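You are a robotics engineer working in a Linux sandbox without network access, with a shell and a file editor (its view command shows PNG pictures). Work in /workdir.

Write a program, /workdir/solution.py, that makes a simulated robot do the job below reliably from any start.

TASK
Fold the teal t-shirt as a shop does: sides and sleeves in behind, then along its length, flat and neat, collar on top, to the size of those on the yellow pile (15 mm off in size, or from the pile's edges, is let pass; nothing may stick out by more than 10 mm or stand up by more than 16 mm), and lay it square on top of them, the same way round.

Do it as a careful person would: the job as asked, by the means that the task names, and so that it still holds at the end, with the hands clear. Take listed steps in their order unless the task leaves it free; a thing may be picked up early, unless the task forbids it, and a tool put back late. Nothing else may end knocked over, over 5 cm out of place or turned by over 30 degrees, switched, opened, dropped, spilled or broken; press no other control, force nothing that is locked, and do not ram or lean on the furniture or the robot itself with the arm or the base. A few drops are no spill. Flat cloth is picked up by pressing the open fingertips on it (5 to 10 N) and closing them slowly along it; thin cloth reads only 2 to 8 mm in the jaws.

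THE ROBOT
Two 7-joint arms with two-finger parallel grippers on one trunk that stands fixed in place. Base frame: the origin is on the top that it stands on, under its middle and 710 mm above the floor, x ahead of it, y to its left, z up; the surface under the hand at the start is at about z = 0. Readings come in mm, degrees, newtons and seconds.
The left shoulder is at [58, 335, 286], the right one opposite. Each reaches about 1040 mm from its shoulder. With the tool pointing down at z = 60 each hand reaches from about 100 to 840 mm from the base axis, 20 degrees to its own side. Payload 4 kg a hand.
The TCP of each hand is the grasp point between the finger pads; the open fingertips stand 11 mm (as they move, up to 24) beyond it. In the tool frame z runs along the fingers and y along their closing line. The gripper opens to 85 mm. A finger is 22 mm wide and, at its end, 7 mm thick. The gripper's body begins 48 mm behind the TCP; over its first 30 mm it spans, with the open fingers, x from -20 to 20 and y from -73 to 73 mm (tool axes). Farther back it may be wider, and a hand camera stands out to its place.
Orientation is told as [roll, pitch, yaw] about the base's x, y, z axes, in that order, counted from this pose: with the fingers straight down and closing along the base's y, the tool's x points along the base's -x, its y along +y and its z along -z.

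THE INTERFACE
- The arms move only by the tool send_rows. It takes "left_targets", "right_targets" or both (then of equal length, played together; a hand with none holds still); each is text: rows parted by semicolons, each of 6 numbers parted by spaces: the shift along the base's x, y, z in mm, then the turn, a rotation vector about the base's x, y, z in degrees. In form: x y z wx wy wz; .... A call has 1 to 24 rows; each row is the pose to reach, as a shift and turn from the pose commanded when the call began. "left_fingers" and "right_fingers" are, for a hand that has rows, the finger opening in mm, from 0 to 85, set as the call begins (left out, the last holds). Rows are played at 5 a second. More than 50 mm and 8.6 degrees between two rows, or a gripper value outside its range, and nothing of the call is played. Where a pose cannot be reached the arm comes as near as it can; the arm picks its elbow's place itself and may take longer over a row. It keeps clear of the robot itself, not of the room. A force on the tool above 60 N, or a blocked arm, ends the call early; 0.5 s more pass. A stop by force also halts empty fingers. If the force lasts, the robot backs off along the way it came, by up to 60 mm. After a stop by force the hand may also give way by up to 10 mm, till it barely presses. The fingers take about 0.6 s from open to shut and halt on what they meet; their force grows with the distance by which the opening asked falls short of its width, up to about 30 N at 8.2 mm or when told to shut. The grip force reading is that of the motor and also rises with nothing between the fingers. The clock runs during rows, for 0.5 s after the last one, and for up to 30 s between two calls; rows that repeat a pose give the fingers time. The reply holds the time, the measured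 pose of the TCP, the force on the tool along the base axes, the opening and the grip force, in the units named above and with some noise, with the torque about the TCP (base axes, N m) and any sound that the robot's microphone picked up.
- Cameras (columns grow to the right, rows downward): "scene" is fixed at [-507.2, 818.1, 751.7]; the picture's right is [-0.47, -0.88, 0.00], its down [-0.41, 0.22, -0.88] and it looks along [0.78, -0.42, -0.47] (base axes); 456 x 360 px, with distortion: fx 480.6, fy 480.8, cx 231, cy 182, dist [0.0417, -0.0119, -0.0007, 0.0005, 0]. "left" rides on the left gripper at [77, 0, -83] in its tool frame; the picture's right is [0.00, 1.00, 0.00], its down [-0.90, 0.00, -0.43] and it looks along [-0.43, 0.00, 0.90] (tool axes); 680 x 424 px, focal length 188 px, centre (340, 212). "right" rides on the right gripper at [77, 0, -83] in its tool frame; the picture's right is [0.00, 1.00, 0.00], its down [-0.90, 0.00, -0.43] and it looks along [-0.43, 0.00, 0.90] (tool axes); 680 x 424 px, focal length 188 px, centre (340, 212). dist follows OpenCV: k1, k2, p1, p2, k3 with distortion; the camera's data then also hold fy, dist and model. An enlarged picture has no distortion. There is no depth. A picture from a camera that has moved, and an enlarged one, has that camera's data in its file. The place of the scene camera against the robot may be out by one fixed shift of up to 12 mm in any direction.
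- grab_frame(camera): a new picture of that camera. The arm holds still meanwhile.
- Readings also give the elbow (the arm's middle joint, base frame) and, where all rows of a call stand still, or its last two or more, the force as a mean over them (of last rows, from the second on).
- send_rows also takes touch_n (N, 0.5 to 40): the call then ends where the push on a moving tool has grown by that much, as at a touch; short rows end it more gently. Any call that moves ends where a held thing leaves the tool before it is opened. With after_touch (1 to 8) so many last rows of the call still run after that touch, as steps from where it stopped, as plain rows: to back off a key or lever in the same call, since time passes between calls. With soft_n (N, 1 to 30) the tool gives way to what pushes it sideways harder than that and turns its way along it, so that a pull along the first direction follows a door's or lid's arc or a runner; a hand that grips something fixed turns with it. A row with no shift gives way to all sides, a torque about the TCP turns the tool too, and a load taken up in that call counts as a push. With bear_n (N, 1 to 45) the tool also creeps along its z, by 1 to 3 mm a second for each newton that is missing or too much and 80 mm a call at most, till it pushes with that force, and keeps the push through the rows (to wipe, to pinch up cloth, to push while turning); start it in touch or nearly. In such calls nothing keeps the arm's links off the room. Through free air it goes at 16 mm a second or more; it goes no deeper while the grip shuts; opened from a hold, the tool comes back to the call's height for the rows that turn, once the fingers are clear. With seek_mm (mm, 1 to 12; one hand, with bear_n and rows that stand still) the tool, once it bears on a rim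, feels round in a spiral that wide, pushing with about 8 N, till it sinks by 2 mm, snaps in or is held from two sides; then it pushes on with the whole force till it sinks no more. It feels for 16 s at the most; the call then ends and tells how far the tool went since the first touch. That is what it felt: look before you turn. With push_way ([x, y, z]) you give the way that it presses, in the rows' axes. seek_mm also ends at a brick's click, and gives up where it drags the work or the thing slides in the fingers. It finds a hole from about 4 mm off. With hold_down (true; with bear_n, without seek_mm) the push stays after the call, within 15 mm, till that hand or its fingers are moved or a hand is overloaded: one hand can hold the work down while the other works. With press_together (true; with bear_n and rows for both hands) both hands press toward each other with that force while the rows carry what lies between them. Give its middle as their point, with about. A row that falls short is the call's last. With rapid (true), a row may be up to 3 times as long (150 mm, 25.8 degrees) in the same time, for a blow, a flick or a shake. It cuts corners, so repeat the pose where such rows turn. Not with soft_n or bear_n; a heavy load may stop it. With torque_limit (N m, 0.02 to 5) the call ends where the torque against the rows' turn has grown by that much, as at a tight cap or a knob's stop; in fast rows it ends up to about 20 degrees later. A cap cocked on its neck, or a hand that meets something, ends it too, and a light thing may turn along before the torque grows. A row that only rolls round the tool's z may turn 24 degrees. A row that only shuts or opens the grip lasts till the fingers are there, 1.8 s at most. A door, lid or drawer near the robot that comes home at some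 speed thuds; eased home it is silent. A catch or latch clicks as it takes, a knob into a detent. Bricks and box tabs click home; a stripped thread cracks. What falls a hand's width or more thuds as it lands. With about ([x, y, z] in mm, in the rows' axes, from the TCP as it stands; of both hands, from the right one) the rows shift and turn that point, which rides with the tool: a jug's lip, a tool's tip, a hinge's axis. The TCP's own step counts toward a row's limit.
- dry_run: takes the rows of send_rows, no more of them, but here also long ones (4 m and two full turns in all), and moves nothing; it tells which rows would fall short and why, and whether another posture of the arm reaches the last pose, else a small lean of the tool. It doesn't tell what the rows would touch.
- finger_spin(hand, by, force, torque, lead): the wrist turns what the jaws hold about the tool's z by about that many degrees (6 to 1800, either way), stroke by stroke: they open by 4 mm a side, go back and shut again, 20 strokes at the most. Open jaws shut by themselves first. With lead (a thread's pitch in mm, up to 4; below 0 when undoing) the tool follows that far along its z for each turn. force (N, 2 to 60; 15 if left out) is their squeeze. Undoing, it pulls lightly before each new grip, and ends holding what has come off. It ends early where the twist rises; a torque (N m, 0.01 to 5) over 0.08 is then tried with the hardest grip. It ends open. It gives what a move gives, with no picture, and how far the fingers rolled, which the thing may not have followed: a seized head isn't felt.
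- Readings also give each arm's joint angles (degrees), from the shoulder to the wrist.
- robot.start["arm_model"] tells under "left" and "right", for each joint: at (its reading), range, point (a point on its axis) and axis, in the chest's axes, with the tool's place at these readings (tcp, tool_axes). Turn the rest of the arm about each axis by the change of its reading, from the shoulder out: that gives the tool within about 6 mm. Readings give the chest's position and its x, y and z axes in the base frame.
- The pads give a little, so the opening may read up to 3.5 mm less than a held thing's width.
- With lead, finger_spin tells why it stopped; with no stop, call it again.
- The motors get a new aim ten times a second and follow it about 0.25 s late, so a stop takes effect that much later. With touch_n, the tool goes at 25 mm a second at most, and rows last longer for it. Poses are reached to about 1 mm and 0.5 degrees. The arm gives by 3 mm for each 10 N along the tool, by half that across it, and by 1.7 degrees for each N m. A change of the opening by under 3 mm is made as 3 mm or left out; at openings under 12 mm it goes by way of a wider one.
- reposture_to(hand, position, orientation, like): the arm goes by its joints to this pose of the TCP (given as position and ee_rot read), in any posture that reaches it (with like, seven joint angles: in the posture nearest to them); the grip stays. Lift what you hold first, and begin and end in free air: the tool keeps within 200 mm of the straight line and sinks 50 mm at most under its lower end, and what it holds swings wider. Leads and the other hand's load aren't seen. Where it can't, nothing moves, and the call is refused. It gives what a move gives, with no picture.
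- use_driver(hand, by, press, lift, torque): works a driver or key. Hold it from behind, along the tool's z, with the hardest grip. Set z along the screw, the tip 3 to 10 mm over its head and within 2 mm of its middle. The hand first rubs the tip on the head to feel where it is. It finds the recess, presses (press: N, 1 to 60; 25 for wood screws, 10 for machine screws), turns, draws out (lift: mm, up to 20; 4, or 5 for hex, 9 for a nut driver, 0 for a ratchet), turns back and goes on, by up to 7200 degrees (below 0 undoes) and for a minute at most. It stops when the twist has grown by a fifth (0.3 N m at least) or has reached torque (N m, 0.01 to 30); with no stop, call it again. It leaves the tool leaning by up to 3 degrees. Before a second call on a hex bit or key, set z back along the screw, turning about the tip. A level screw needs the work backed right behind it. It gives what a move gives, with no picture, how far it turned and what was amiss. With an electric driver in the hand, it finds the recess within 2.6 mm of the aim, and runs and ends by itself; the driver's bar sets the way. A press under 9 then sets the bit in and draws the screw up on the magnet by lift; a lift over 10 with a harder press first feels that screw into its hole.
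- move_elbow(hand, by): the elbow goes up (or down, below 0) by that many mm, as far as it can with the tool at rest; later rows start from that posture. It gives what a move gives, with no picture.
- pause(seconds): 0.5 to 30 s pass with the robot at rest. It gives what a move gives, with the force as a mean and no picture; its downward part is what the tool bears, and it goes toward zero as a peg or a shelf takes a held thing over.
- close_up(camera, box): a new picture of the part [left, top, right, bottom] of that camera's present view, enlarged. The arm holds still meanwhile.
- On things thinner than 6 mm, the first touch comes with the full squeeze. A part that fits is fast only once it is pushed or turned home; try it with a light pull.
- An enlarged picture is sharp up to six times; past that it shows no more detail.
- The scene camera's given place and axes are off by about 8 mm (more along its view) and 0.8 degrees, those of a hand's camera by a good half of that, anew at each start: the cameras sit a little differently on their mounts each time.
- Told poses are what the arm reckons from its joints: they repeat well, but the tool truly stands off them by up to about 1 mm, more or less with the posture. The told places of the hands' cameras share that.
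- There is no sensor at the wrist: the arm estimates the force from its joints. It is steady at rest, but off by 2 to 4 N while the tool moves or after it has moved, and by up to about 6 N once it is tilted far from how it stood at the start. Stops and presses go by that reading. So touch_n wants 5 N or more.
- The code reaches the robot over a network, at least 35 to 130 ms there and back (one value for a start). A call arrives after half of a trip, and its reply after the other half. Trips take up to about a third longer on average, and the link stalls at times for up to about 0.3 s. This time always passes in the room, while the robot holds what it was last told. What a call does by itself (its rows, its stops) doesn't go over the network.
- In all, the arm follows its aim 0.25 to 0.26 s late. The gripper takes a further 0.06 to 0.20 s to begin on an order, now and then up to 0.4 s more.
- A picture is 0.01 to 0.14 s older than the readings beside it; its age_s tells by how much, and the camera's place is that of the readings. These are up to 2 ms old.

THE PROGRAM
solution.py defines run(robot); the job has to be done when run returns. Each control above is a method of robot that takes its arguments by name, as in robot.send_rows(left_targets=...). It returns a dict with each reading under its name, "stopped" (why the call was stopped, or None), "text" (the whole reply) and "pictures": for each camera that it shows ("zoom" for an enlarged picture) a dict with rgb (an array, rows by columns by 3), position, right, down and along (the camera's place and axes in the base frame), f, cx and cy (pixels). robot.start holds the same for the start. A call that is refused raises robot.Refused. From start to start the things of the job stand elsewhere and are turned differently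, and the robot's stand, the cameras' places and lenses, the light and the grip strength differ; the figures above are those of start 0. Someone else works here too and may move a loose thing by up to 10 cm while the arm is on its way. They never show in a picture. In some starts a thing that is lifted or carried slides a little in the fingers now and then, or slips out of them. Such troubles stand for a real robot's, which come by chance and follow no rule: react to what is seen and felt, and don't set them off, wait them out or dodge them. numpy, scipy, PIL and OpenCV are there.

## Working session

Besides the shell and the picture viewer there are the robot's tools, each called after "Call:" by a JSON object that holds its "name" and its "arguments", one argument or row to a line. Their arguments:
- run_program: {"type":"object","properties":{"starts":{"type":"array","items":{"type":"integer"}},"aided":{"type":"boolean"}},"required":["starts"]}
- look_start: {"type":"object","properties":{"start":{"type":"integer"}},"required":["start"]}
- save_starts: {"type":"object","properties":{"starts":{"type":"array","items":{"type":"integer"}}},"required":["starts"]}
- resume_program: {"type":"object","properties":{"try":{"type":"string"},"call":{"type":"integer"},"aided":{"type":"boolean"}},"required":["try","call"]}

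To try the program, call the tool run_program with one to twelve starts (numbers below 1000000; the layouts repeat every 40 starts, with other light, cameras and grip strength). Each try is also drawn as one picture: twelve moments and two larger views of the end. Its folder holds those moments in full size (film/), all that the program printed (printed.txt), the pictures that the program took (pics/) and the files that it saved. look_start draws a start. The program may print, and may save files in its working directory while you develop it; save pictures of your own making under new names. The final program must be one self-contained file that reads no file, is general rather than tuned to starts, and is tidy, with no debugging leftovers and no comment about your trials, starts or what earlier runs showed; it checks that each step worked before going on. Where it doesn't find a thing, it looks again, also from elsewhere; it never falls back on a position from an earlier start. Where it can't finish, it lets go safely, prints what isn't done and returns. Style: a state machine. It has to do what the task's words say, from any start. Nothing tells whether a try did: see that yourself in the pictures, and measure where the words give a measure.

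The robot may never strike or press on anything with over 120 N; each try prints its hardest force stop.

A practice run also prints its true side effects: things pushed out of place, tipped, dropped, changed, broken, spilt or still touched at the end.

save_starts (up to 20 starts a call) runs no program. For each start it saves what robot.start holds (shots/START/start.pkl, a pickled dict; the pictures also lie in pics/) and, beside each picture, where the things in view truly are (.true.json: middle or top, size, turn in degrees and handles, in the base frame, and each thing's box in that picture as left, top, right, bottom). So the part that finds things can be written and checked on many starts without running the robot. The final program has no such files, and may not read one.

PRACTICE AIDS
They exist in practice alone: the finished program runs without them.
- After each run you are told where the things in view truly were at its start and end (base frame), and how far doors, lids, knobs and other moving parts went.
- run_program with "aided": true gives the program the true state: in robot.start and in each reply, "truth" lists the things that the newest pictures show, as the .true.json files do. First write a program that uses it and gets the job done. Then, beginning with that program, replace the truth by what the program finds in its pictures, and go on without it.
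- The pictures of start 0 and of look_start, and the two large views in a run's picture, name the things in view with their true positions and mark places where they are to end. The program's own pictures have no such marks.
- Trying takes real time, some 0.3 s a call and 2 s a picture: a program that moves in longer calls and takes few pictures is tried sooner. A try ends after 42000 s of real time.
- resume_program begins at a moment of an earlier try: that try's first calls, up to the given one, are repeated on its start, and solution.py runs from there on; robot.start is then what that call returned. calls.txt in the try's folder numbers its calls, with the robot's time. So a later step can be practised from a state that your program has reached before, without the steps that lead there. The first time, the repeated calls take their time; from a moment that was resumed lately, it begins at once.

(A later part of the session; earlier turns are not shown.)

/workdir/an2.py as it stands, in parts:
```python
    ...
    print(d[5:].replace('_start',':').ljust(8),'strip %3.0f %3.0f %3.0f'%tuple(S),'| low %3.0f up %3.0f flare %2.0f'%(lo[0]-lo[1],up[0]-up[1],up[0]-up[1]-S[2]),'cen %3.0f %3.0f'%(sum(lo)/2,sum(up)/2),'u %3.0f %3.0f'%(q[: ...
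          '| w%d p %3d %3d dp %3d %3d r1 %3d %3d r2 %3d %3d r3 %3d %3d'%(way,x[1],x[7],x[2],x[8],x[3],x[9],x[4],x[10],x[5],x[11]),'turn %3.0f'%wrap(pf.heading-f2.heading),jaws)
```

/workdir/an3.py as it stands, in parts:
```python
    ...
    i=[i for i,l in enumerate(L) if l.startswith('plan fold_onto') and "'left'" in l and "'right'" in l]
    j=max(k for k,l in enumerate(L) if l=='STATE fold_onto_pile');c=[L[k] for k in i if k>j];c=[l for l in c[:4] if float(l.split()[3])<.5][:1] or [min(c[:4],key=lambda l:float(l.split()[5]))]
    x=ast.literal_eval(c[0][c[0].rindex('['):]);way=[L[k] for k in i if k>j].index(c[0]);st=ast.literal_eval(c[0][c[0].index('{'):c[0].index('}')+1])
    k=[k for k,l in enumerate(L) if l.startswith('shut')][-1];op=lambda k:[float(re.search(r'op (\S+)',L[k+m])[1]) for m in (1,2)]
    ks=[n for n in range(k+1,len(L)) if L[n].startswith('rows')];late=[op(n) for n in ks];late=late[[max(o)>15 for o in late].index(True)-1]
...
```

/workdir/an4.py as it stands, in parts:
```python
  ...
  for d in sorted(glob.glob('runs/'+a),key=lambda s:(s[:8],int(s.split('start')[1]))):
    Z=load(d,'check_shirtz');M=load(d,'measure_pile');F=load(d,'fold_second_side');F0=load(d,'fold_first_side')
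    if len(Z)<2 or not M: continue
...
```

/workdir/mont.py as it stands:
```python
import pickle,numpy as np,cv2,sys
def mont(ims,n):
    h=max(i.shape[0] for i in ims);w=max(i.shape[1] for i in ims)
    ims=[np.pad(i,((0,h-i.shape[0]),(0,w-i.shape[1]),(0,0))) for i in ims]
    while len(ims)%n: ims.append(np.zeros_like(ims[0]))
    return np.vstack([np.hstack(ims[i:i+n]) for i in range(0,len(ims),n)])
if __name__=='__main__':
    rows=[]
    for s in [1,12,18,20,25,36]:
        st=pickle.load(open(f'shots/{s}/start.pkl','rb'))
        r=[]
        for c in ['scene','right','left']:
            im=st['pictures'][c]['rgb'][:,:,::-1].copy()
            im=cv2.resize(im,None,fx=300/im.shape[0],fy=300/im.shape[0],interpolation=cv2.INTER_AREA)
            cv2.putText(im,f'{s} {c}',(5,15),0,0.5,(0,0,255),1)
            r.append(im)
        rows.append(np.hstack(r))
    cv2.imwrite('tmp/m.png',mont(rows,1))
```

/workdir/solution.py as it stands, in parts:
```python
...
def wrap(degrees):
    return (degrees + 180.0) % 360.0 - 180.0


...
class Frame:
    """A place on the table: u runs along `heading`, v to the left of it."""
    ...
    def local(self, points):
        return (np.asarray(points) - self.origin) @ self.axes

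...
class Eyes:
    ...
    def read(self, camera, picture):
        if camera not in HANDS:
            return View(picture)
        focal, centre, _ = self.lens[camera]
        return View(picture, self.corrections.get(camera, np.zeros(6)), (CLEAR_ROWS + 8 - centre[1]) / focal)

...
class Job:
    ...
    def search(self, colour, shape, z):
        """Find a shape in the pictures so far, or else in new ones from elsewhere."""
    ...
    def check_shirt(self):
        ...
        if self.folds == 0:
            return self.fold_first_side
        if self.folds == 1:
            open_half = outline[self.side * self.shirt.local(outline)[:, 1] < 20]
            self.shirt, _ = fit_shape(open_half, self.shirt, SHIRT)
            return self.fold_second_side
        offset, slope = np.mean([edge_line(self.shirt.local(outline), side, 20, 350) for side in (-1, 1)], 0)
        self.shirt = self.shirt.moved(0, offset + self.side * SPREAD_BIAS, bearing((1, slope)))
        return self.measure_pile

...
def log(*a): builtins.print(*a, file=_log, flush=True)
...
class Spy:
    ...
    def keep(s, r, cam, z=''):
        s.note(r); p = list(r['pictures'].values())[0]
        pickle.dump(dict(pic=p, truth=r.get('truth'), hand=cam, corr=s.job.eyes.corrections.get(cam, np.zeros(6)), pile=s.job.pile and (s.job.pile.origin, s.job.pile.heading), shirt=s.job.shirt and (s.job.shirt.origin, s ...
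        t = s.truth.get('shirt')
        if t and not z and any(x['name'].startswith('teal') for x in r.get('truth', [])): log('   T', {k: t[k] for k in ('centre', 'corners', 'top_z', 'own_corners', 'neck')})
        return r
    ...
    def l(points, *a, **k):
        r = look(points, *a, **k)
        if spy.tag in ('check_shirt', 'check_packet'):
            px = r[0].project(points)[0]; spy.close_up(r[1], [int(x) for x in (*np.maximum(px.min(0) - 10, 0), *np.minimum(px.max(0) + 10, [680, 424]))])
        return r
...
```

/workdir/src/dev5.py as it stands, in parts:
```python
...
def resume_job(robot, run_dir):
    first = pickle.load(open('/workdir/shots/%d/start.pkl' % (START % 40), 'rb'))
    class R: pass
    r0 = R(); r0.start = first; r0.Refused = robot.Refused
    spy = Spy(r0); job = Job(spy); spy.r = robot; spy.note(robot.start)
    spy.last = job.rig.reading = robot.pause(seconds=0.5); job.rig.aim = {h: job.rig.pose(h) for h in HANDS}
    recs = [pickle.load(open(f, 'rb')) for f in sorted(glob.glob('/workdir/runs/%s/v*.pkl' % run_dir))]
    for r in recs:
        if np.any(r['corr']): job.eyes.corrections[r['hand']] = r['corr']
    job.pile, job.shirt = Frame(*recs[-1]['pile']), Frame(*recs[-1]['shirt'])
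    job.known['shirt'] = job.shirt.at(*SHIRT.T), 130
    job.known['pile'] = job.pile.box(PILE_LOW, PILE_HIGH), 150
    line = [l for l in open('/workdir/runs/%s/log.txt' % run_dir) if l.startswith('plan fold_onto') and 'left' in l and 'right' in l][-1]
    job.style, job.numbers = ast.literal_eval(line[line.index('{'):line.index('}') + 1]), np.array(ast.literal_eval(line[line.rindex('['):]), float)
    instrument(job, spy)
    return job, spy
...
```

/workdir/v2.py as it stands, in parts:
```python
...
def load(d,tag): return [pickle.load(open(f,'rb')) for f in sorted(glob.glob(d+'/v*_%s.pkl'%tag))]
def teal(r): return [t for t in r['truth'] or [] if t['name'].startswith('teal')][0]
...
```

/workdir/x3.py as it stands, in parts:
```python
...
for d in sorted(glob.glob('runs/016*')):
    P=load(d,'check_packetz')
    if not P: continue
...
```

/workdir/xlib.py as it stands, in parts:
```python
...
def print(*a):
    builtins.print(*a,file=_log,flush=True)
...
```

Call:
{"name": "run_program", "arguments": {
  "starts": [1111,1113,1103,1100,1095,1086,1104,1080,1092,1099,1091,1117],
  "aided": true
}}

```text
start 1111: the program ran to its end; ended at 361 s after 128 calls; force stops 0; side effects: none; picture: runs/034_start1111/film.png
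truly, at the start (base frame, mm): teal t-shirt middle [338.0, 252.0, 2.0], its own corners (two of the hem, then the upper outer ends) [[130.0, 399.0, 2.0], [136.0, 98.0, 2.0], [443.0, 24.0, 3.0], [434.0, 484.0, 3.0]], the middle of its top edge [518.0, 255.0, 2.0], 100% lying open; yellow shampoo bar box middle [330.0, -93.0, 15.0], turned -93.0 degrees; green curl butter jar middle [240.0, -100.0, 21.0], turned -97.0 degrees; purple scalp oil box middle [410.0, -160.0, 17.0], turned -88.0 degrees; silver edge balm tin middle [310.0, -185.0, 14.0], turned -81.0 degrees; pink hair mask jar middle [220.0, -185.0, 21.0], turned -86.0 degrees; folded yellow t-shirt middle [166.0, 595.0, 30.0], turned -61.0 degrees; folded yellow t-shirt middle [157.0, 596.0, 10.0], turned -64.0 degrees
truly, at the end (base frame, mm): teal t-shirt middle [163.0, 586.0, 53.0], its own corners (two of the hem, then the upper outer ends) [[230.0, 660.0, 49.0], [249.0, 614.0, 55.0], [187.0, 638.0, 50.0], [219.0, 559.0, 61.0]], the middle of its top edge [254.0, 623.0, 56.0], 27% lying open; folded yellow t-shirt middle [170.0, 587.0, 30.0], turned -58.0 degrees; folded yellow t-shirt middle [162.0, 581.0, 10.0], turned -60.0 degrees
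truly, parts that move: window handle turns from 0 (shut) to 90 (open) degrees: 0 at the start, 0 to 0 on the way, 0 at the end; brown carton left bottom flap turns from 90 (shut) to 0 (open) degrees: 0 at the start, 0 to 0 on the way, 0 at the end; brown carton left top flap turns from 90 (shut) to 0 (open) degrees: 0 at the start, 0 to 0 on the way, 0 at the end; brown carton left wall turns from 90 (shut) to 0 (open) degrees: 2 at the start, 2 to 2 on the way, 2 at the end
The teal shirt lies folded on the yellow pile.

start 1113: the program ran to its end; ended at 335 s after 122 calls; force stops 0; side effects: none; picture: runs/034_start1113/film.png
truly, at the start (base frame, mm): teal t-shirt middle [408.0, 294.0, 2.0], its own corners (two of the hem, then the upper outer ends) [[202.0, 443.0, 2.0], [204.0, 142.0, 2.0], [511.0, 65.0, 3.0], [507.0, 525.0, 3.0]], the middle of its top edge [588.0, 295.0, 2.0], 100% lying open; yellow shampoo bar box middle [330.0, -43.0, 15.0], turned -93.0 degrees; purple scalp oil box middle [410.0, -110.0, 17.0], turned -88.0 degrees; green curl butter jar middle [240.0, -50.0, 21.0], turned -97.0 degrees; silver edge balm tin middle [310.0, -135.0, 14.0], turned -81.0 degrees; folded yellow t-shirt middle [175.0, 650.0, 30.0], turned -67.0 degrees; pink hair mask jar middle [220.0, -135.0, 21.0], turned -86.0 degrees; folded yellow t-shirt middle [167.0, 656.0, 10.0], turned -69.0 degrees; brown carton left top flap middle [395.0, -290.0, 10.0], turned to 0.0 degrees (shut 90.0, open 0.0); brown carton left wall middle [310.0, -290.0, 10.0], turned to 2.0 degrees (shut 90.0, open 0.0)
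truly, at the end (base frame, mm): teal t-shirt middle [168.0, 642.0, 51.0], its own corners (two of the hem, then the upper outer ends) [[237.0, 742.0, 50.0], [258.0, 673.0, 49.0], [200.0, 693.0, 46.0], [203.0, 589.0, 51.0]], the middle of its top edge [257.0, 671.0, 53.0], 29% lying open; folded yellow t-shirt middle [177.0, 643.0, 30.0], turned -65.0 degrees; folded yellow t-shirt middle [172.0, 641.0, 10.0], turned -69.0 degrees
truly, parts that move: brown carton left top flap turns from 90 (shut) to 0 (open) degrees: 0 at the start, 0 to 0 on the way, 0 at the end; brown carton left wall turns from 90 (shut) to 0 (open) degrees: 2 at the start, 2 to 2 on the way, 2 at the end; window handle turns from 0 (shut) to 90 (open) degrees: 0 at the start, 0 to 0 on the way, 0 at the end
Not done: the folded shirt is 18 mm off the pile's outline.

start 1103: the program ran to its end; ended at 251 s after 103 calls; force stops 0; side effects: none; picture: runs/034_start1103/film.png
truly, at the start (base frame, mm): teal t-shirt middle [289.0, 7.0, 2.0], its own corners (two of the hem, then the upper outer ends) [[44.0, -63.0, 2.0], [282.0, -248.0, 2.0], [532.0, -54.0, 3.0], [168.0, 227.0, 3.0]], the middle of its top edge [399.0, 149.0, 2.0], 100% lying open; window handle middle [489.0, 357.0, 367.0], turned to 0.0 degrees (shut 0.0, open 90.0); yellow shampoo bar box middle [476.0, -292.0, 15.0], turned -48.0 degrees; purple scalp oil box middle [580.0, -283.0, 17.0], turned -43.0 degrees; green curl butter jar middle [417.0, -361.0, 21.0], turned -52.0 degrees; silver edge balm tin middle [527.0, -371.0, 14.0], turned -36.0 degrees; pink hair mask jar middle [463.0, -435.0, 21.0], turned -41.0 degrees; brown carton left top flap middle [696.0, -421.0, 10.0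], turned to 0.0 degrees (shut 90.0, open 0.0); brown carton left wall middle [636.0, -481.0, 10.0], turned to 2.0 degrees (shut 90.0, open 0.0); window sash middle [647.0, 304.0, 680.0], turned to 0.0 degrees (shut 0.0, open 80.0); brown carton front top flap middle [721.0, -439.0, 4.0], turned to 0.0 degrees (shut 90.0, open 0.0); brown carton left bottom flap middle [576.0, -541.0, 10.0], turned to 0.0 degrees (shut 90.0, open 0.0); brown carton middle [658.0, -502.0, 4.0], turned -45.0 degrees
truly, at the end (base frame, mm): teal t-shirt middle [-89.0, 141.0, 52.0], its own corners (two of the hem, then the upper outer ends) [[-37.0, 231.0, 55.0], [-2.0, 193.0, 51.0], [-107.0, 199.0, 52.0], [-29.0, 128.0, 54.0]], the middle of its top edge [-23.0, 210.0, 54.0], 26% lying open; folded yellow t-shirt middle [-81.0, 149.0, 30.0], turned -42.0 degrees; folded yellow t-shirt middle [-88.0, 148.0, 10.0], turned -44.0 degrees
truly, parts that move: window handle turns from 0 (shut) to 90 (open) degrees: 0 at the start, 0 to 0 on the way, 0 at the end; brown carton left top flap turns from 90 (shut) to 0 (open) degrees: 0 at the start, 0 to 0 on the way, 0 at the end; brown carton left wall turns from 90 (shut) to 0 (open) degrees: 2 at the start, 2 to 2 on the way, 2 at the end; window sash turns from 0 (shut) to 80 (open) degrees: 0 at the start, 0 to 0 on the way, 0 at the end; brown carton front top flap turns from 90 (shut) to 0 (open) degrees: 0 at the start, 0 to 0 on the way, 0 at the end; brown carton left bottom flap turns from 90 (shut) to 0 (open) degrees: 0 at the start, 0 to 0 on the way, 0 at the end
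The teal shirt lies folded on the yellow pile.

start 1100: the program ran to its end; ended at 258 s after 98 calls; force stops 0; side effects: none; picture: runs/034_start1100/film.png
truly, at the start (base frame, mm): teal t-shirt middle [262.0, -28.0, 2.0], its own corners (two of the hem, then the upper outer ends) [[20.0, -106.0, 2.0], [264.0, -282.0, 2.0], [508.0, -81.0, 3.0], [135.0, 189.0, 3.0]], the middle of its top edge [368.0, 118.0, 2.0], 100% lying open; window handle middle [489.0, 357.0, 367.0], turned to 0.0 degrees (shut 0.0, open 90.0); yellow shampoo bar box middle [476.0, -292.0, 15.0], turned -48.0 degrees; green curl butter jar middle [417.0, -361.0, 21.0], turned -52.0 degrees; purple scalp oil box middle [580.0, -283.0, 17.0], turned -43.0 degrees; silver edge balm tin middle [527.0, -371.0, 14.0], turned -36.0 degrees; pink hair mask jar middle [463.0, -435.0, 21.0], turned -41.0 degrees; window sash middle [647.0, 304.0, 680.0], turned to 0.0 degrees (shut 0.0, open 80.0); brown carton left top flap middle [696.0, -421.0, 10.0], turned to 0.0 degrees (shut 90.0, open 0.0); brown carton left wall middle [636.0, -481.0, 10.0], turned to 2.0 degrees (shut 90.0, open 0.0)
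truly, at the end (base frame, mm): teal t-shirt middle [-57.0, 173.0, 56.0], its own corners (two of the hem, then the upper outer ends) [[-45.0, 259.0, 43.0], [25.0, 201.0, 42.0], [-81.0, 231.0, 47.0], [-2.0, 156.0, 64.0]], the middle of its top edge [-11.0, 254.0, 43.0], 25% lying open; folded yellow t-shirt middle [-58.0, 190.0, 30.0], turned -33.0 degrees; folded yellow t-shirt middle [-68.0, 190.0, 10.0], turned -36.0 degrees
truly, parts that move: window handle turns from 0 (shut) to 90 (open) degrees: 0 at the start, 0 to 0 on the way, 0 at the end; window sash turns from 0 (shut) to 80 (open) degrees: 0 at the start, 0 to 0 on the way, 0 at the end; brown carton left top flap turns from 90 (shut) to 0 (open) degrees: 0 at the start, 0 to 0 on the way, 0 at the end; brown carton left wall turns from 90 (shut) to 0 (open) degrees: 2 at the start, 2 to 2 on the way, 2 at the end
Not done: the folded shirt is 18 mm off the pile's outline.

start 1095: the program ran to its end; ended at 347 s after 119 calls; force stops 0; side effects: none; picture: runs/034_start1095/film.png
truly, at the start (base frame, mm): teal t-shirt middle [354.0, 191.0, 2.0], its own corners (two of the hem, then the upper outer ends) [[123.0, 298.0, 2.0], [183.0, 3.0, 3.0], [498.0, -15.0, 3.0], [407.0, 436.0, 3.0]], the middle of its top edge [530.0, 226.0, 2.0], 100% lying open; folded yellow t-shirt middle [251.0, 563.0, 30.0], turned -60.0 degrees; folded yellow t-shirt middle [242.0, 563.0, 10.0], turned -62.0 degrees; yellow shampoo bar box middle [330.0, -143.0, 15.0], turned -93.0 degrees; green curl butter jar middle [240.0, -150.0, 21.0], turned -97.0 degrees; purple scalp oil box middle [410.0, -210.0, 17.0], turned -88.0 degrees; silver edge balm tin middle [310.0, -235.0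, 14.0], turned -81.0 degrees; pink hair mask jar middle [220.0, -235.0, 21.0], turned -86.0 degrees
truly, at the end (base frame, mm): teal t-shirt middle [242.0, 549.0, 52.0], its own corners (two of the hem, then the upper outer ends) [[311.0, 631.0, 54.0], [329.0, 591.0, 51.0], [256.0, 605.0, 50.0], [290.0, 506.0, 57.0]], the middle of its top edge [325.0, 591.0, 54.0], 27% lying open; folded yellow t-shirt middle [252.0, 554.0, 30.0], turned -57.0 degrees; folded yellow t-shirt middle [243.0, 550.0, 10.0], turned -59.0 degrees; window handle middle [799.0, 306.0, 367.0], turned to 0.0 degrees (shut 0.0, open 90.0); yellow shampoo bar box middle [330.0, -143.0, 15.0], turned -93.0 degrees; purple scalp oil box middle [410.0, -210.0, 17.0], turned -88.0 degrees
truly, parts that move: brown carton left bottom flap turns from 90 (shut) to 0 (open) degrees: 0 at the start, 0 to 0 on the way, 0 at the end; window handle turns from 0 (shut) to 90 (open) degrees: 0 at the start, 0 to 0 on the way, 0 at the end
The teal shirt lies folded on the yellow pile.

start 1086: the program ran to its end; ended at 349 s after 121 calls; force stops 0; side effects: none; picture: runs/034_start1086/film.png
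truly, at the start (base frame, mm): teal t-shirt middle [373.0, 279.0, 2.0], its own corners (two of the hem, then the upper outer ends) [[155.0, 410.0, 2.0], [183.0, 111.0, 2.0], [495.0, 59.0, 3.0], [452.0, 518.0, 3.0]], the middle of its top edge [552.0, 296.0, 2.0], 100% lying open; yellow shampoo bar box middle [280.0, -43.0, 15.0], turned -93.0 degrees; purple scalp oil box middle [360.0, -110.0, 17.0], turned -88.0 degrees; window handle middle [749.0, 406.0, 367.0], turned to 0.0 degrees (shut 0.0, open 90.0); green curl butter jar middle [190.0, -50.0, 21.0], turned -97.0 degrees; silver edge balm tin middle [260.0, -135.0, 14.0], turned -81.0 degrees; pink hair mask jar middle [170.0, -135.0, 21.0], turned -86.0 degrees; brown carton left top flap middle [345.0, -290.0, 10.0], turned to 0.0 degrees (shut 90.0, open 0.0)
truly, at the end (base frame, mm): teal t-shirt middle [173.0, 655.0, 52.0], its own corners (two of the hem, then the upper outer ends) [[245.0, 719.0, 48.0], [262.0, 678.0, 49.0], [220.0, 700.0, 49.0], [229.0, 615.0, 57.0]], the middle of its top edge [260.0, 693.0, 49.0], 28% lying open; folded yellow t-shirt middle [181.0, 658.0, 30.0], turned -65.0 degrees; folded yellow t-shirt middle [176.0, 657.0, 10.0], turned -70.0 degrees; window handle middle [749.0, 406.0, 367.0], turned to 0.0 degrees (shut 0.0, open 90.0)
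truly, parts that move: window handle turns from 0 (shut) to 90 (open) degrees: 0 at the start, 0 to 0 on the way, 0 at the end; brown carton left top flap turns from 90 (shut) to 0 (open) degrees: 0 at the start, 0 to 0 on the way, 0 at the end; brown carton left bottom flap turns from 90 (shut) to 0 (open) degrees: 0 at the start, 0 to 0 on the way, 0 at the end; brown carton left wall turns from 90 (shut) to 0 (open) degrees: 2 at the start, 2 to 2 on the way, 2 at the end
The teal shirt lies folded on the yellow pile.

start 1104: the program ran to its end; ended at 342 s after 120 calls; force stops 0; side effects: none; picture: runs/034_start1104/film.png
truly, at the start (base frame, mm): teal t-shirt middle [380.0, 290.0, 2.0], its own corners (two of the hem, then the upper outer ends) [[165.0, 426.0, 2.0], [186.0, 126.0, 3.0], [497.0, 67.0, 3.0], [465.0, 527.0, 3.0]], the middle of its top edge [560.0, 303.0, 2.0], 100% lying open; folded yellow t-shirt middle [420.0, 664.0, 30.0], turned -92.0 degrees; folded yellow t-shirt middle [414.0, 669.0, 10.0], turned -95.0 degrees; yellow shampoo bar box middle [330.0, -93.0, 15.0], turned -93.0 degrees; green curl butter jar middle [240.0, -100.0, 21.0], turned -97.0 degrees; purple scalp oil box middle [410.0, -160.0, 17.0], turned -88.0 degrees; silver edge balm tin middle [310.0, -185.0, 14.0], turned -81.0 degrees; pink hair mask jar middle [220.0, -185.0, 21.0], turned -86.0 degrees; brown carton left top flap middle [395.0, -340.0, 10.0], turned to 0.0 degrees (shut 90.0, open 0.0)
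truly, at the end (base frame, mm): teal t-shirt middle [413.0, 660.0, 52.0], its own corners (two of the hem, then the upper outer ends) [[511.0, 687.0, 51.0], [508.0, 644.0, 50.0], [474.0, 697.0, 50.0], [438.0, 606.0, 55.0]], the middle of its top edge [505.0, 661.0, 51.0], 26% lying open; window handle middle [799.0, 356.0, 367.0], turned to 0.0 degrees (shut 0.0, open 90.0); folded yellow t-shirt middle [419.0, 655.0, 30.0], turned -89.0 degrees; folded yellow t-shirt middle [412.0, 657.0, 10.0], turned -91.0 degrees
truly, parts that move: brown carton left top flap turns from 90 (shut) to 0 (open) degrees: 0 at the start, 0 to 0 on the way, 0 at the end; window handle turns from 0 (shut) to 90 (open) degrees: 0 at the start, 0 to 0 on the way, 0 at the end
The teal shirt lies folded on the yellow pile.

start 1080: the program ran to its end; ended at 267 s after 105 calls; force stops 0; side effects: none; picture: runs/034_start1080/film.png
truly, at the start (base frame, mm): teal t-shirt middle [417.0, 241.0, 2.0], its own corners (two of the hem, then the upper outer ends) [[188.0, 353.0, 2.0], [242.0, 56.0, 3.0], [557.0, 32.0, 3.0], [475.0, 485.0, 3.0]], the middle of its top edge [594.0, 273.0, 2.0], 100% lying open; yellow shampoo bar box middle [330.0, -93.0, 15.0], turned -93.0 degrees; folded yellow t-shirt middle [234.0, 628.0, 30.0], turned -100.0 degrees; purple scalp oil box middle [410.0, -160.0, 17.0], turned -88.0 degrees; folded yellow t-shirt middle [227.0, 633.0, 10.0], turned -102.0 degrees; green curl butter jar middle [240.0, -100.0, 21.0], turned -97.0 degrees; silver edge balm tin middle [310.0, -185.0, 14.0], turned -81.0 degrees; window handle middle [799.0, 356.0, 367.0], turned to 0.0 degrees (shut 0.0, open 90.0); pink hair mask jar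 middle [220.0, -185.0, 21.0], turned -86.0 degrees
truly, at the end (base frame, mm): teal t-shirt middle [221.0, 629.0, 52.0], its own corners (two of the hem, then the upper outer ends) [[328.0, 647.0, 52.0], [304.0, 557.0, 54.0], [273.0, 645.0, 46.0], [246.0, 580.0, 59.0]], the middle of its top edge [313.0, 614.0, 51.0], 28% lying open; folded yellow t-shirt middle [234.0, 628.0, 30.0], turned -100.0 degrees; folded yellow t-shirt middle [227.0, 633.0, 10.0], turned -102.0 degrees
truly, parts that move: window handle turns from 0 (shut) to 90 (open) degrees: 0 at the start, 0 to 0 on the way, 0 at the end; brown carton left top flap turns from 90 (shut) to 0 (open) degrees: 0 at the start, 0 to 0 on the way, 0 at the end; brown carton front top flap turns from 90 (shut) to 0 (open) degrees: 0 at the start, 0 to 0 on the way, 0 at the end; brown carton left wall turns from 90 (shut) to 0 (open) degrees: 2 at the start, 2 to 2 on the way, 2 at the end
The teal shirt lies folded on the yellow pile.

start 1092: the program ran to its end; ended at 238 s after 107 calls; force stops 0; side effects: none; picture: runs/034_start1092/film.png
truly, at the start (base frame, mm): teal t-shirt middle [240.0, -80.0, 2.0], its own corners (two of the hem, then the upper outer ends) [[376.0, 135.0, 2.0], [76.0, 114.0, 3.0], [18.0, -197.0, 3.0], [477.0, -164.0, 3.0]], the middle of its top edge [253.0, -259.0, 2.0], 100% lying open; folded yellow t-shirt middle [515.0, 86.0, 30.0], turned -165.0 degrees; folded yellow t-shirt middle [522.0, 93.0, 10.0], turned -167.0 degrees
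truly, at the end (base frame, mm): teal t-shirt middle [513.0, 95.0, 51.0], its own corners (two of the hem, then the upper outer ends) [[579.0, 12.0, 51.0], [523.0, -5.0, 50.0], [566.0, 63.0, 50.0], [467.0, 53.0, 55.0]], the middle of its top edge [533.0, 6.0, 50.0], 28% lying open; folded yellow t-shirt middle [515.0, 85.0, 30.0], turned -165.0 degrees; folded yellow t-shirt middle [522.0, 93.0, 10.0], turned -167.0 degrees
truly, parts that move: window handle turns from 0 (shut) to 90 (open) degrees: 0 at the start, 0 to 0 on the way, 0 at the end
The teal shirt lies folded on the yellow pile.

start 1099: the program ran to its end; ended at 251 s after 109 calls; force stops 0; side effects: none; picture: runs/034_start1099/film.png
truly, at the start (base frame, mm): teal t-shirt middle [497.0, 87.0, 2.0], its own corners (two of the hem, then the upper outer ends) [[375.0, -136.0, 2.0], [673.0, -97.0, 3.0], [712.0, 217.0, 3.0], [256.0, 157.0, 3.0]], the middle of its top edge [474.0, 265.0, 2.0], 100% lying open; folded yellow t-shirt middle [203.0, -124.0, 30.0], turned 15.0 degrees; folded yellow t-shirt middle [196.0, -132.0, 10.0], turned 12.0 degrees
truly, at the end (base frame, mm): teal t-shirt middle [202.0, -134.0, 52.0], its own corners (two of the hem, then the upper outer ends) [[124.0, -49.0, 51.0], [180.0, -42.0, 56.0], [156.0, -94.0, 49.0], [238.0, -107.0, 53.0]], the middle of its top edge [181.0, -44.0, 59.0], 27% lying open; folded yellow t-shirt middle [203.0, -124.0, 30.0], turned 15.0 degrees; folded yellow t-shirt middle [196.0, -132.0, 10.0], turned 12.0 degrees
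truly, parts that move: window handle turns from 0 (shut) to 90 (open) degrees: 0 at the start, 0 to 0 on the way, 0 at the end
The teal shirt lies folded on the yellow pile.

start 1091: the program ran to its end; ended at 246 s after 109 calls; force stops 0; side effects: none; picture: runs/034_start1091/film.png
truly, at the start (base frame, mm): teal t-shirt middle [319.0, -58.0, 2.0], its own corners (two of the hem, then the upper outer ends) [[112.0, 90.0, 2.0], [116.0, -211.0, 2.0], [422.0, -287.0, 3.0], [417.0, 173.0, 3.0]], the middle of its top edge [499.0, -56.0, 2.0], 100% lying open; folded yellow t-shirt middle [361.0, 340.0, 30.0], turned -78.0 degrees; folded yellow t-shirt middle [354.0, 347.0, 10.0], turned -80.0 degrees; window handle middle [749.0, 56.0, 367.0], turned to 0.0 degrees (shut 0.0, open 90.0); purple scalp oil box middle [360.0, -460.0, 17.0], turned -88.0 degrees; yellow shampoo bar box middle [280.0, -393.0, 15.0], turned -93.0 degrees; silver edge balm tin middle [260.0, -485.0, 14.0], turned -81.0 degrees
truly, at the end (base frame, mm): teal t-shirt middle [355.0, 336.0, 51.0], its own corners (two of the hem, then the upper outer ends) [[439.0, 388.0, 50.0], [448.0, 338.0, 49.0], [404.0, 389.0, 50.0], [388.0, 300.0, 54.0]], the middle of its top edge [449.0, 351.0, 52.0], 27% lying open; folded yellow t-shirt middle [361.0, 340.0, 30.0], turned -78.0 degrees; folded yellow t-shirt middle [354.0, 347.0, 10.0], turned -80.0 degrees
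truly, parts that move: window handle turns from 0 (shut) to 90 (open) degrees: 0 at the start, 0 to 0 on the way, 0 at the end
The teal shirt lies folded on the yellow pile.

start 1117: the program ran to its end; ended at 237 s after 108 calls; force stops 0; side effects: none; picture: runs/034_start1117/film.png
truly, at the start (base frame, mm): teal t-shirt middle [240.0, -80.0, 2.0], its own corners (two of the hem, then the upper outer ends) [[376.0, 135.0, 2.0], [76.0, 114.0, 3.0], [18.0, -197.0, 3.0], [477.0, -164.0, 3.0]], the middle of its top edge [253.0, -259.0, 2.0], 100% lying open; window handle middle [307.0, -498.0, 367.0], turned to 0.0 degrees (shut 0.0, open 90.0); folded yellow t-shirt middle [573.0, 120.0, 30.0], turned -157.0 degrees; folded yellow t-shirt middle [579.0, 129.0, 10.0], turned -159.0 degrees
truly, at the end (base frame, mm): teal t-shirt middle [570.0, 131.0, 51.0], its own corners (two of the hem, then the upper outer ends) [[646.0, 51.0, 50.0], [588.0, 33.0, 51.0], [621.0, 97.0, 50.0], [525.0, 90.0, 55.0]], the middle of its top edge [604.0, 47.0, 48.0], 27% lying open; folded yellow t-shirt middle [574.0, 120.0, 30.0], turned -157.0 degrees
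truly, parts that move: window handle turns from 0 (shut) to 90 (open) degrees: 0 at the start, 0 to 0 on the way, 0 at the end
The teal shirt lies folded on the yellow pile.
```

```bash
cd /workdir; python rep2.py '034*' 2>&1 | tail -12; ./build.sh g_job.py; python an3.py '034*'
```

```text
1080 jaws 4.0/4.0 4.0/3.3 7.7/6.8 | w [154 164] 2nd 1 [0, 5, 0, 2] | pitch 1 37 roll 2 -18 | top 71.0
1086 jaws 3.6/3.6 4.4/4.8 9.2/7.2 | w [142 154] 2nd 1 [0, 8, 4, -2] | pitch 0 29 roll -3 8 | top 69.0
1091 jaws 4.4/4.1 4.1/3.3 7.0/6.7 | w [147 150] 2nd 1 [0, 4, 6, -5] | pitch -10 15 roll -4 1 | top 66.0
1092 jaws 4.4/3.6 3.6/4.1 6.8/7.1 | w [148 155] 2nd 1 [2, -1, -2, 1] | pitch 17 -8 roll 2 -7 | top 71.0
1095 jaws 4.0/3.6 4.0/4.0 7.2/7.6 | w [150 156] 2nd 1 [1, 5, 3, -7] | pitch -4 21 roll -6 11 | top 68.0
1099 jaws 4.4/4.4 4.0/3.3 6.8/7.3 | w [149 153] 2nd 1 [0, -3, -2, 3] | pitch -16 9 roll -8 5 | top 71.0
1100 jaws 3.6/4.0 4.3/2.6 7.6/7.3 | w [148 144] 2nd 1 [1, 4, -7, -18] | pitch -3 23 roll -13 3 | top 78.0
1103 jaws 3.6/3.6 3.2/3.6 8.4/7.2 | w [154 153] 2nd 1 [2, -5, -2, -5] | pitch -22 16 roll -10 -37 | top 68.0
1104 jaws 3.9/3.9 3.9/3.7 6.9/7.6 | w [147 152] 2nd 1 [-1, 0, 4, -5] | pitch -1 33 roll 1 1 | top 66.0
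1111 jaws 4.2/3.0 4.2/4.2 6.8/6.5 | w [150 154] 2nd 1 [6, 6, 8, -10] | pitch -7 21 roll -12 8 | top 73.0
1113 jaws 4.0/3.5 4.0/4.0 7.2/6.7 | w [143 153] 2nd 1 [0, 8, 3, 10] | pitch -5 27 roll -2 6 | top 68.0
1117 jaws 3.6/3.1 4.0/4.3 7.6/7.2 | w [151 154] 2nd 1 [3, 4, -2, -4] | pitch -18 7 roll 5 -5 | top 67.0
034:1080 s 77 89 flare  12   9 skew  -7 mid  84 -78 jaw 7.7 6.8 late 7.7 6.4 w0 p   1  37 dp   0   8 r2  -2   8 r3   2 -18 sd 1 0
034:1086 s 76 82 flare  14  15 skew  -8 mid  79 -72 jaw 9.2 7.2 late 8.4 6.8 w0 p   0  29 dp  -1   7 r2  -3  27 r3  -3   8 sd 1 0
034:1091 s 76 77 flare  13  14 skew  -6 mid  80 -72 jaw 7.0 6.7 late 6.3 6.7 w0 p -10  15 dp   1   2 r2   3  14 r3  -4   1 sd 1 0
034:1092 s 75 81 flare  18   6 skew  -8 mid  81 -73 jaw 7.1 6.8 late 7.1 6.8 w0 p  -8  17 dp   2   2 r2  -4   8 r3  -7   2 sd 1 1
034:1095 s 75 82 flare  20   1 skew -18 mid  81 -76 jaw 7.2 7.6 late 6.8 7.2 w0 p  -4  21 dp  -1   4 r2   0  31 r3  -6  11 sd 1 0
034:1099 s 75 79 flare  19   8 skew  -4 mid  79 -74 jaw 6.8 7.3 late 6.8 6.8 w0 p -16   9 dp   1   1 r2   5  -1 r3  -8   5 sd 1 0
034:1100 s 69 79 flare   8  12 skew -12 mid  77 -70 jaw 7.3 7.6 late 6.3 6.9 w3 p -14  30 dp   2   6 r2  19  32 r3  -5 -16 sd 1 1
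034:1103 s 78 76 flare   7   9 skew  -3 mid  82 -76 jaw 8.4 7.2 late 8.4 6.8 w1 p -16  11 dp  -1   0 r2  20  21 r3  -1 -38 sd 1 0
034:1104 s 75 80 flare   8  13 skew  -3 mid  80 -72 jaw 6.9 7.6 late 6.9 7.1 w0 p  -1  33 dp   0   7 r2   1  20 r3   1   1 sd 1 0
034:1111 s 76 82 flare  18   0 skew -19 mid  80 -73 jaw 6.8 6.5 late 6.8 6.5 w0 p  -7  21 dp  -2   5 r2   1  26 r3 -12   8 sd 1 0
034:1113 s 77 81 flare  32   8 skew -14 mid  78 -72 jaw 7.2 6.7 late 7.2 6.4 w0 p  -5  27 dp  -1   7 r2   1  26 r3  -2   6 sd 1 0
034:1117 s 76 84 flare  11  11 skew  -7 mid  82 -74 jaw 7.6 7.2 late 7.2 7.2 w0 p -18   7 dp   3   2 r2  21   5 r3   5  -5 sd 1 0
```

View /workdir/tmp/m.png

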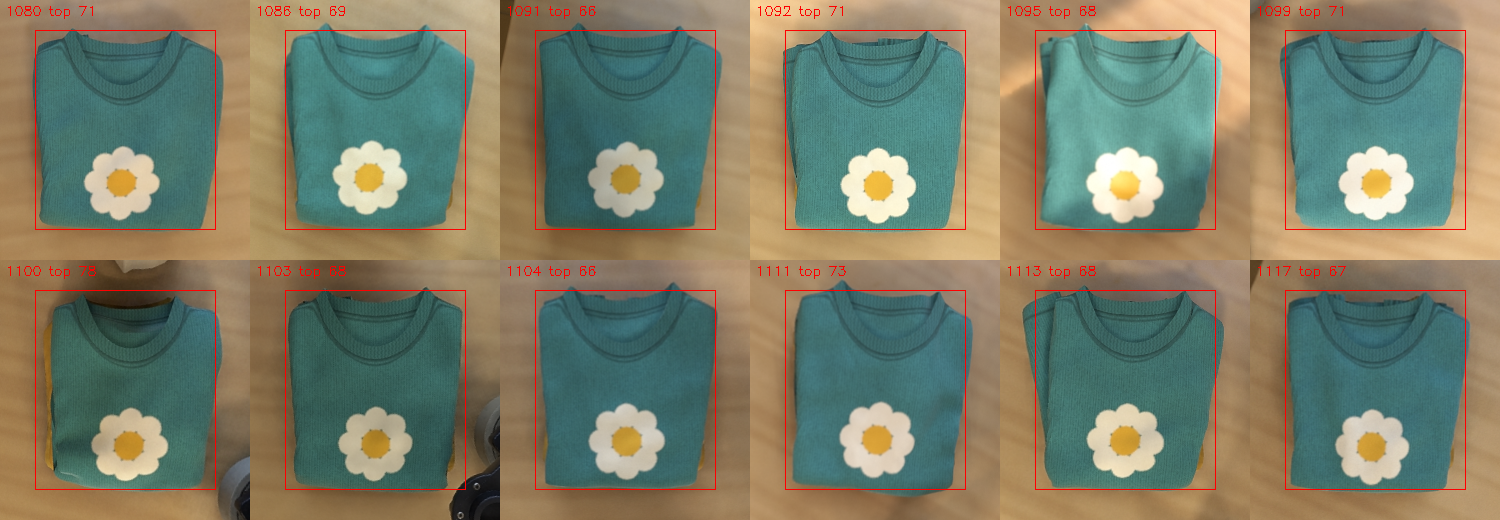

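```bash
cd /workdir; cat v2.py | head -30; cat > an5.py <<'E'
import sys,glob,re,ast,pickle
from v2 import load,teal
exec(open('solution.py').read())
rows=[]
for a in sys.argv[1:]:
  for d in sorted(glob.glob('runs/'+a),key=lambda s:(s[:8],int(s.split('start')[1]))):
    Z=load(d,'check_shirtz');P=load(d,'check_packetz');M=load(d,'measure_pile')
    if len(Z)<2 or not P or not P[0]['truth']: continue
    L=open(d+'/log.txt').read().split('\n');f2=Frame(*M[0]['shirt']);pf=Frame(*P[0]['pile'])
    def pts(r,f): t=teal(r);return f.local(np.array([*t['own_corners'],t['neck'],t['centre']]))
    A,B=pts(Z[-1],f2),pts(P[0],pf)
    i=[i for i,l in enumerate(L) if l.startswith('plan fold_onto') and "'left'" in l and "'right'" in l]
    j=max(k for k,l in enumerate(L) if l=='STATE fold_onto_pile');c=[L[k] for k in i if k>j];c=[l for l in c[:4] if float(l.split()[3])<.5][:1] or [min(c[:4],key=lambda l:float(l.split()[5]))]
    x=ast.literal_eval(c[0][c[0].rindex('['):]);way=[L[k] for k in i if k>j].index(c[0]);st=ast.literal_eval(c[0][c[0].index('{'):c[0].index('}')+1])
    k=[k for k,l in enumerate(L) if l.startswith('shut')][-1];op=lambda k:[float(re.search(r'op (\S+)',L[k+m])[1]) for m in (1,2)]
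    order=[0,1] if st['left'][0]==-1 else [1,0];X=np.array(x[:12]).reshape(2,6)[order]
    D=B-A;r=dict(name=d[5:].replace('_start',':'),neck=D[4,1],hem=D[:2,1].mean(),hl=D[0,1],hr=D[1,1],x=X,way=way,jaw=np.array(op(k))[order],turn=wrap(pf.heading-f2.heading),A=A,B=B,swing=x[12:])
    rows.append(r)
    print(r['name'].ljust(8),'neck %3.0f hem %3.0f %3.0f'%(r['neck'],r['hl'],r['hr']),'| hem u %3.0f %3.0f neck u %3.0f'%(*B[:2,0],B[4,0]),'| A hem u %3.0f %3.0f v %3.0f %3.0f neck %2.0f'%(*A[:2,0],*A[:2,1],A[4,1]),'| w%d p %3d %3d r1 %3d %3d r2 %3d %3d r3 %3d %3d'%(way,*X[:,1],*X[:,3],*X[:,4],*X[:,5]),'turn %3.0f'%r['turn'])
pickle.dump(rows,open('tmp/rows5.pkl','wb'))
E
python an5.py '028_start[6-9]*' '029*' '034*'
```

```text
import sys,glob,pickle,cv2,numpy as np
from mont import mont
from vw import rect
from scipy.spatial.transform import Rotation
def fix(r):
    p=dict(r['pic']);A=np.array([p[n] for n in('right','down','along')]).T;c=r['corr']
    p['position']=np.array(p['position'])+A@c[:3];A=A@Rotation.from_rotvec(c[3:],degrees=True).as_matrix()
    p['right'],p['down'],p['along']=A.T;return p
def load(d,tag): return [pickle.load(open(f,'rb')) for f in sorted(glob.glob(d+'/v*_%s.pkl'%tag))]
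def teal(r): return [t for t in r['truth'] or [] if t['name'].startswith('teal')][0]
if __name__=='__main__':
  ims=[];res=.85
  for a in sys.argv[2:]:
    for d in sorted(glob.glob('runs/'+a)):
        name=d.split('/')[1].replace('_start',':')
        for f in sorted(glob.glob(d+'/v*z.pkl')):
            tag=f.split('/')[-1][4:-5];r=pickle.load(open(f,'rb'))
            if r['hand']=='scene':
                im=r['pic']['rgb'][:,:,::-1];s=330/max(im.shape[:2]);im=cv2.resize(im,None,fx=s,fy=s,interpolation=cv2.INTER_AREA)
            else:
                if tag==globals().get('last') and d==lastd: last=None;continue
                last,lastd=tag,d;t=teal(r)
                if tag in('end','check_packet'):
                    o,h=r['pile'];im=rect(fix(r),o,h,-40,240,-135,135,res,52);cv2.rectangle(im,(int(45/res),int(44/res)),(int(225/res),int(243/res)),(0,0,255),1)
                else:
                    dd=np.array(t['neck'])-t['centre'];h=np.degrees(np.arctan2(dd[1],dd[0]));im=rect(fix(r),t['centre'],h,-140,140,-135,135,res,15);cv2.rectangle(im,(int(45/res),int(40/res)),(int(225/res),int(240/res)),(0,0,255),1)
                tag+=' top %.0f'%t['top_z']
            im=np.ascontiguousarray(im);cv2.putText(im,name+' '+tag,(5,15),0,.45,(0,0,255),1);ims.append(im)
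  cv2.imwrite('tmp/m.png',mont(ims,int(sys.argv[1])))
028:614  neck  -2 hem   9 -20 | hem u 190 184 neck u 186 | A hem u   2  12 v  15  -7 neck  4 | w0 p  -2  21 r1   1   0 r2  -3  24 r3   1  -4 turn  -3
028:654  neck   3 hem   3 -33 | hem u 187 167 neck u 189 | A hem u   3  11 v  13 -11 neck  1 | w0 p  -7  25 r1  -1  -1 r2   4  11 r3   0  -3 turn  -3
028:694  neck  -6 hem  18 -33 | hem u 199 190 neck u 191 | A hem u   2   9 v   8  -6 neck  5 | w0 p  -8  25 r1   1   2 r2  -1  18 r3   0  -3 turn  -3
028:734  neck   4 hem  17 -14 | hem u 183 177 neck u 188 | A hem u   5  10 v  23  -4 neck -0 | w0 p  -1  20 r1   1   0 r2   0  17 r3   1  -2 turn  -1
028:774  neck   2 hem   7 -16 | hem u 190 190 neck u 182 | A hem u   0   7 v  19  -9 neck  5 | w0 p   0  20 r1   2   2 r2   0  20 r3   0  -3 turn  -4
028:814  neck   7 hem   4  -2 | hem u 177 168 neck u 181 | A hem u  -0   9 v  13 -12 neck  6 | w0 p  -5  20 r1   0   2 r2   0  15 r3   0  -3 turn  -2
028:854  neck   1 hem  24 -17 | hem u 186 187 neck u 188 | A hem u   3  10 v  16  -8 neck  3 | w0 p  -3  22 r1  -1  -4 r2  -1  20 r3   1  -2 turn  -3
028:894  neck  -6 hem  22 -19 | hem u 178 173 neck u 185 | A hem u   9  13 v  -1   4 neck  1 | w0 p  -2  23 r1   1  -1 r2  -2  13 r3   0  -3 turn  -3
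028:934  neck  -4 hem  29 -13 | hem u 189 187 neck u 180 | A hem u  -0   7 v  15  -8 neck  5 | w0 p  -3  22 r1   2   4 r2   0  18 r3   2  -3 turn  -3
029:1044 neck   4 hem  29 -22 | hem u 189 181 neck u 185 | A hem u   6  11 v  14 -13 neck  5 | w0 p  -6  36 r1  -2  -1 r2  -4   2 r3   2 -27 turn -19
029:1053 neck  -2 hem  34 -26 | hem u 194 189 neck u 184 | A hem u   7  12 v   0   6 neck  3 | w0 p -14  28 r1  -3  -2 r2  -1  10 r3   0 -23 turn  -2
029:1060 neck   8 hem   8 -17 | hem u 186 170 neck u 183 | A hem u  -0   8 v  17 -12 neck  5 | w2 p  -9  21 r1   7  -9 r2  25  53 r3   0 -16 turn   3
029:1062 neck  -0 hem  18 -18 | hem u 188 175 neck u 185 | A hem u   4  14 v  22   5 neck  4 | w0 p -19  24 r1   1   1 r2   0 -11 r3   6 -30 turn -33
029:1063 neck  -4 hem  34 -34 | hem u 190 186 neck u 192 | A hem u   8  14 v  19  -8 neck  3 | w1 p -18  24 r1  15   1 r2  20  15 r3   2 -39 turn  -3
029:1066 neck   2 hem   8  -4 | hem u 186 178 neck u 183 | A hem u   3  10 v  18 -11 neck  1 | w0 p -12  30 r1   4  -4 r2  -3  -2 r3   6 -34 turn -21
029:1071 neck  -4 hem  25 -23 | hem u 192 184 neck u 185 | A hem u   6  12 v  20  -6 neck -1 | w0 p   0  30 r1   0  -3 r2   4  52 r3   0   6 turn  28
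029:1073 neck   0 hem  30  -4 | hem u 191 189 neck u 181 | A hem u  -0   2 v  12  -6 neck  0 | w0 p  -1  45 r1   6  -2 r2   3  55 r3   3  17 turn  23
029:1075 neck  -2 hem  19 -17 | hem u 191 188 neck u 183 | A hem u  -1   7 v  20  -9 neck  4 | w0 p -17  25 r1  -4  -4 r2  -1  -3 r3   7 -25 turn -32
029:1076 neck  -0 hem  18 -25 | hem u 192 184 neck u 184 | A hem u   1   9 v  16 -11 neck  2 | w0 p -15  26 r1 -13 -15 r2   8  14 r3   4 -37 turn  14
029:1078 neck  -7 hem  21 -29 | hem u 191 181 neck u 181 | A hem u  -1   9 v  13  -0 neck  3 | w0 p -21  21 r1  -2  -5 r2   6 -10 r3   4 -37 turn -34
029:1079 neck  -1 hem  18 -21 | hem u 189 182 neck u 189 | A hem u   9  10 v   5 -10 neck  3 | w0 p  -2  45 r1  -5   5 r2   5  20 r3   4 -21 turn -20
034:1080 neck  -4 hem  16 -40 | hem u 188 180 neck u 179 | A hem u   3  10 v  21 -16 neck  7 | w0 p   1  37 r1  -2  -1 r2  -2   8 r3   2 -18 turn -21
034:1086 neck  -6 hem  14  -7 | hem u 184 182 neck u 186 | A hem u  10  10 v  16  -8 neck  5 | w0 p   0  29 r1  -3  -1 r2  -3  27 r3  -3   8 turn  16
034:1091 neck  -7 hem  12 -16 | hem u 185 183 neck u 187 | A hem u   5  11 v  22  -1 neck  2 | w0 p -10  15 r1  -5   1 r2   3  14 r3  -4   1 turn  11
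034:1092 neck  -5 hem  25 -11 | hem u 187 189 neck u 181 | A hem u   3   7 v  19  -4 neck  3 | w0 p  -8  17 r1   1   2 r2  -4   8 r3  -7   2 turn   9
034:1095 neck -16 hem  15  -3 | hem u 188 181 neck u 179 | A hem u   1  10 v  17  -8 neck  6 | w0 p  -4  21 r1  -4   3 r2   0  31 r3  -6  11 turn  18
034:1099 neck  -4 hem  40   8 | hem u 188 181 neck u 179 | A hem u   1   6 v  17  -7 neck  4 | w0 p -16   9 r1   3  13 r2   5  -1 r3  -8   5 turn   7
034:1100 neck  -7 hem  11 -49 | hem u 162 152 neck u 176 | A hem u   4  11 v  18 -13 neck  6 | w3 p -14  30 r1  -3  -8 r2  19  32 r3  -5 -16 turn   1
034:1103 neck  -3 hem  -5 -24 | hem u 188 183 neck u 182 | A hem u   3   8 v  28  -5 neck  0 | w1 p -16  11 r1  13  -4 r2  20  21 r3  -1 -38 turn  -6
034:1104 neck  -1 hem  13  -7 | hem u 188 186 neck u 183 | A hem u   2   9 v  18  -6 neck  6 | w0 p  -1  33 r1   2  -2 r2   1  20 r3   1   1 turn  -7
034:1111 neck -20 hem   9  -9 | hem u 187 180 neck u 188 | A hem u   4  11 v  19 -12 neck  4 | w0 p  -7  21 r1   0   1 r2   1  26 r3 -12   8 turn  27
034:1113 neck -14 hem  50  -3 | hem u 194 184 neck u 183 | A hem u   3  10 v  15  -4 neck  6 | w0 p  -5  27 r1  -3   0 r2   1  26 r3  -2   6 turn  22
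034:1117 neck  -9 hem  23 -11 | hem u 191 186 neck u 179 | A hem u   1   7 v  19  -8 neck 10 | w0 p -18   7 r1   7   3 r2  21   5 r3   5  -5 turn  19
```

```bash
cd /workdir; cat >> an5.py <<'E'
print()
for r in rows:
    d='runs/'+r['name'].replace(':','_start');H=[h for h in load(d,'fold_onto_pile') if h['truth'] and any(t['name'].startswith('teal') and t['top_z']>100 for t in h['truth'])]
    if not H: print(r['name'],'-');continue
    pf=Frame(*H[-1]['pile']);t=teal(H[-1]);C=pf.local(np.array([*t['own_corners'],t['neck']]));D=C-r['A'][:5]
    print(r['name'].ljust(8),'hang: neck v %3.0f z %3.0f u %3.0f| hem v %3.0f %3.0f z %3.0f %3.0f | sleeves z %3.0f %3.0f || end neck %3.0f hem %3.0f %3.0f'%(D[4,1],C[4,2],C[4,0],*D[:2,1],*C[:2,2],*C[2:4,2],r['neck'],r['hl'],r['hr']))
E
python an5.py '029*' '034*' | tail -24
```

```text
029:1044 hang: neck v   5 z  84 u 266| hem v  22   1 z  68  79 | sleeves z 112 139 || end neck   4 hem  29 -22
029:1053 hang: neck v  -9 z  89 u 281| hem v  25 -19 z  62  70 | sleeves z 116 158 || end neck  -2 hem  34 -26
029:1060 hang: neck v -12 z  96 u 234| hem v   6 -14 z  68  66 | sleeves z 123 173 || end neck   8 hem   8 -17
029:1062 hang: neck v   1 z  87 u 285| hem v  15  -4 z  70  82 | sleeves z 119 143 || end neck  -0 hem  18 -18
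029:1063 hang: neck v -10 z  82 u 269| hem v  29 -23 z  63  70 | sleeves z 101 138 || end neck  -4 hem  34 -34
029:1066 hang: neck v   6 z  88 u 276| hem v   6   9 z  72  80 | sleeves z 109 145 || end neck   2 hem   8  -4
029:1071 hang: neck v -17 z  89 u 270| hem v  22 -16 z  64  70 | sleeves z  98 145 || end neck  -4 hem  25 -23
029:1073 hang: neck v  -9 z  95 u 272| hem v  26  -2 z  65  65 | sleeves z 108 156 || end neck   0 hem  30  -4
029:1075 hang: neck v  -3 z  91 u 288| hem v  14  -1 z  65  72 | sleeves z 133 176 || end neck  -2 hem  19 -17
029:1076 hang: neck v  -7 z  92 u 286| hem v  11  -9 z  65  71 | sleeves z 120 170 || end neck  -0 hem  18 -25
029:1078 hang: neck v  -8 z  91 u 283| hem v  21 -14 z  65  72 | sleeves z 126 176 || end neck  -7 hem  21 -29
029:1079 hang: neck v   6 z  82 u 274| hem v  15  -0 z  73  76 | sleeves z 106 142 || end neck  -1 hem  18 -21
034:1080 hang: neck v  -7 z  89 u 267| hem v  15 -10 z  67  73 | sleeves z 131 150 || end neck  -4 hem  16 -40
034:1086 hang: neck v  -7 z  86 u 276| hem v  12  -1 z  73  76 | sleeves z 112 150 || end neck  -6 hem  14  -7
034:1091 hang: neck v  -8 z  85 u 272| hem v   7  -8 z  74  75 | sleeves z 115 152 || end neck  -7 hem  12 -16
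034:1092 hang: neck v  -0 z  91 u 283| hem v  17  -7 z  70  70 | sleeves z 133 158 || end neck  -5 hem  25 -11
034:1095 hang: neck v -13 z  95 u 271| hem v  14   1 z  69  76 | sleeves z 142 172 || end neck -16 hem  15  -3
034:1099 hang: neck v  -1 z  93 u 284| hem v  24   7 z  65  75 | sleeves z 124 165 || end neck  -4 hem  40   8
034:1100 hang: neck v -13 z  97 u 228| hem v   7 -44 z  71  70 | sleeves z 143 179 || end neck  -7 hem  11 -49
034:1103 hang: neck v  11 z  93 u 257| hem v   2  -2 z  70  71 | sleeves z 155 154 || end neck  -3 hem  -5 -24
034:1104 hang: neck v  -4 z  89 u 263| hem v   6  -3 z  70  73 | sleeves z 117 159 || end neck  -1 hem  13  -7
034:1111 hang: neck v -14 z  84 u 280| hem v  14   1 z  67  77 | sleeves z 128 147 || end neck -20 hem   9  -9
034:1113 hang: neck v -20 z  96 u 277| hem v  45   3 z  66  76 | sleeves z 130 184 || end neck -14 hem  50  -3
034:1117 hang: neck v  -8 z  95 u 282| hem v  13  -6 z  64  70 | sleeves z 128 175 || end neck  -9 hem  23 -11
```

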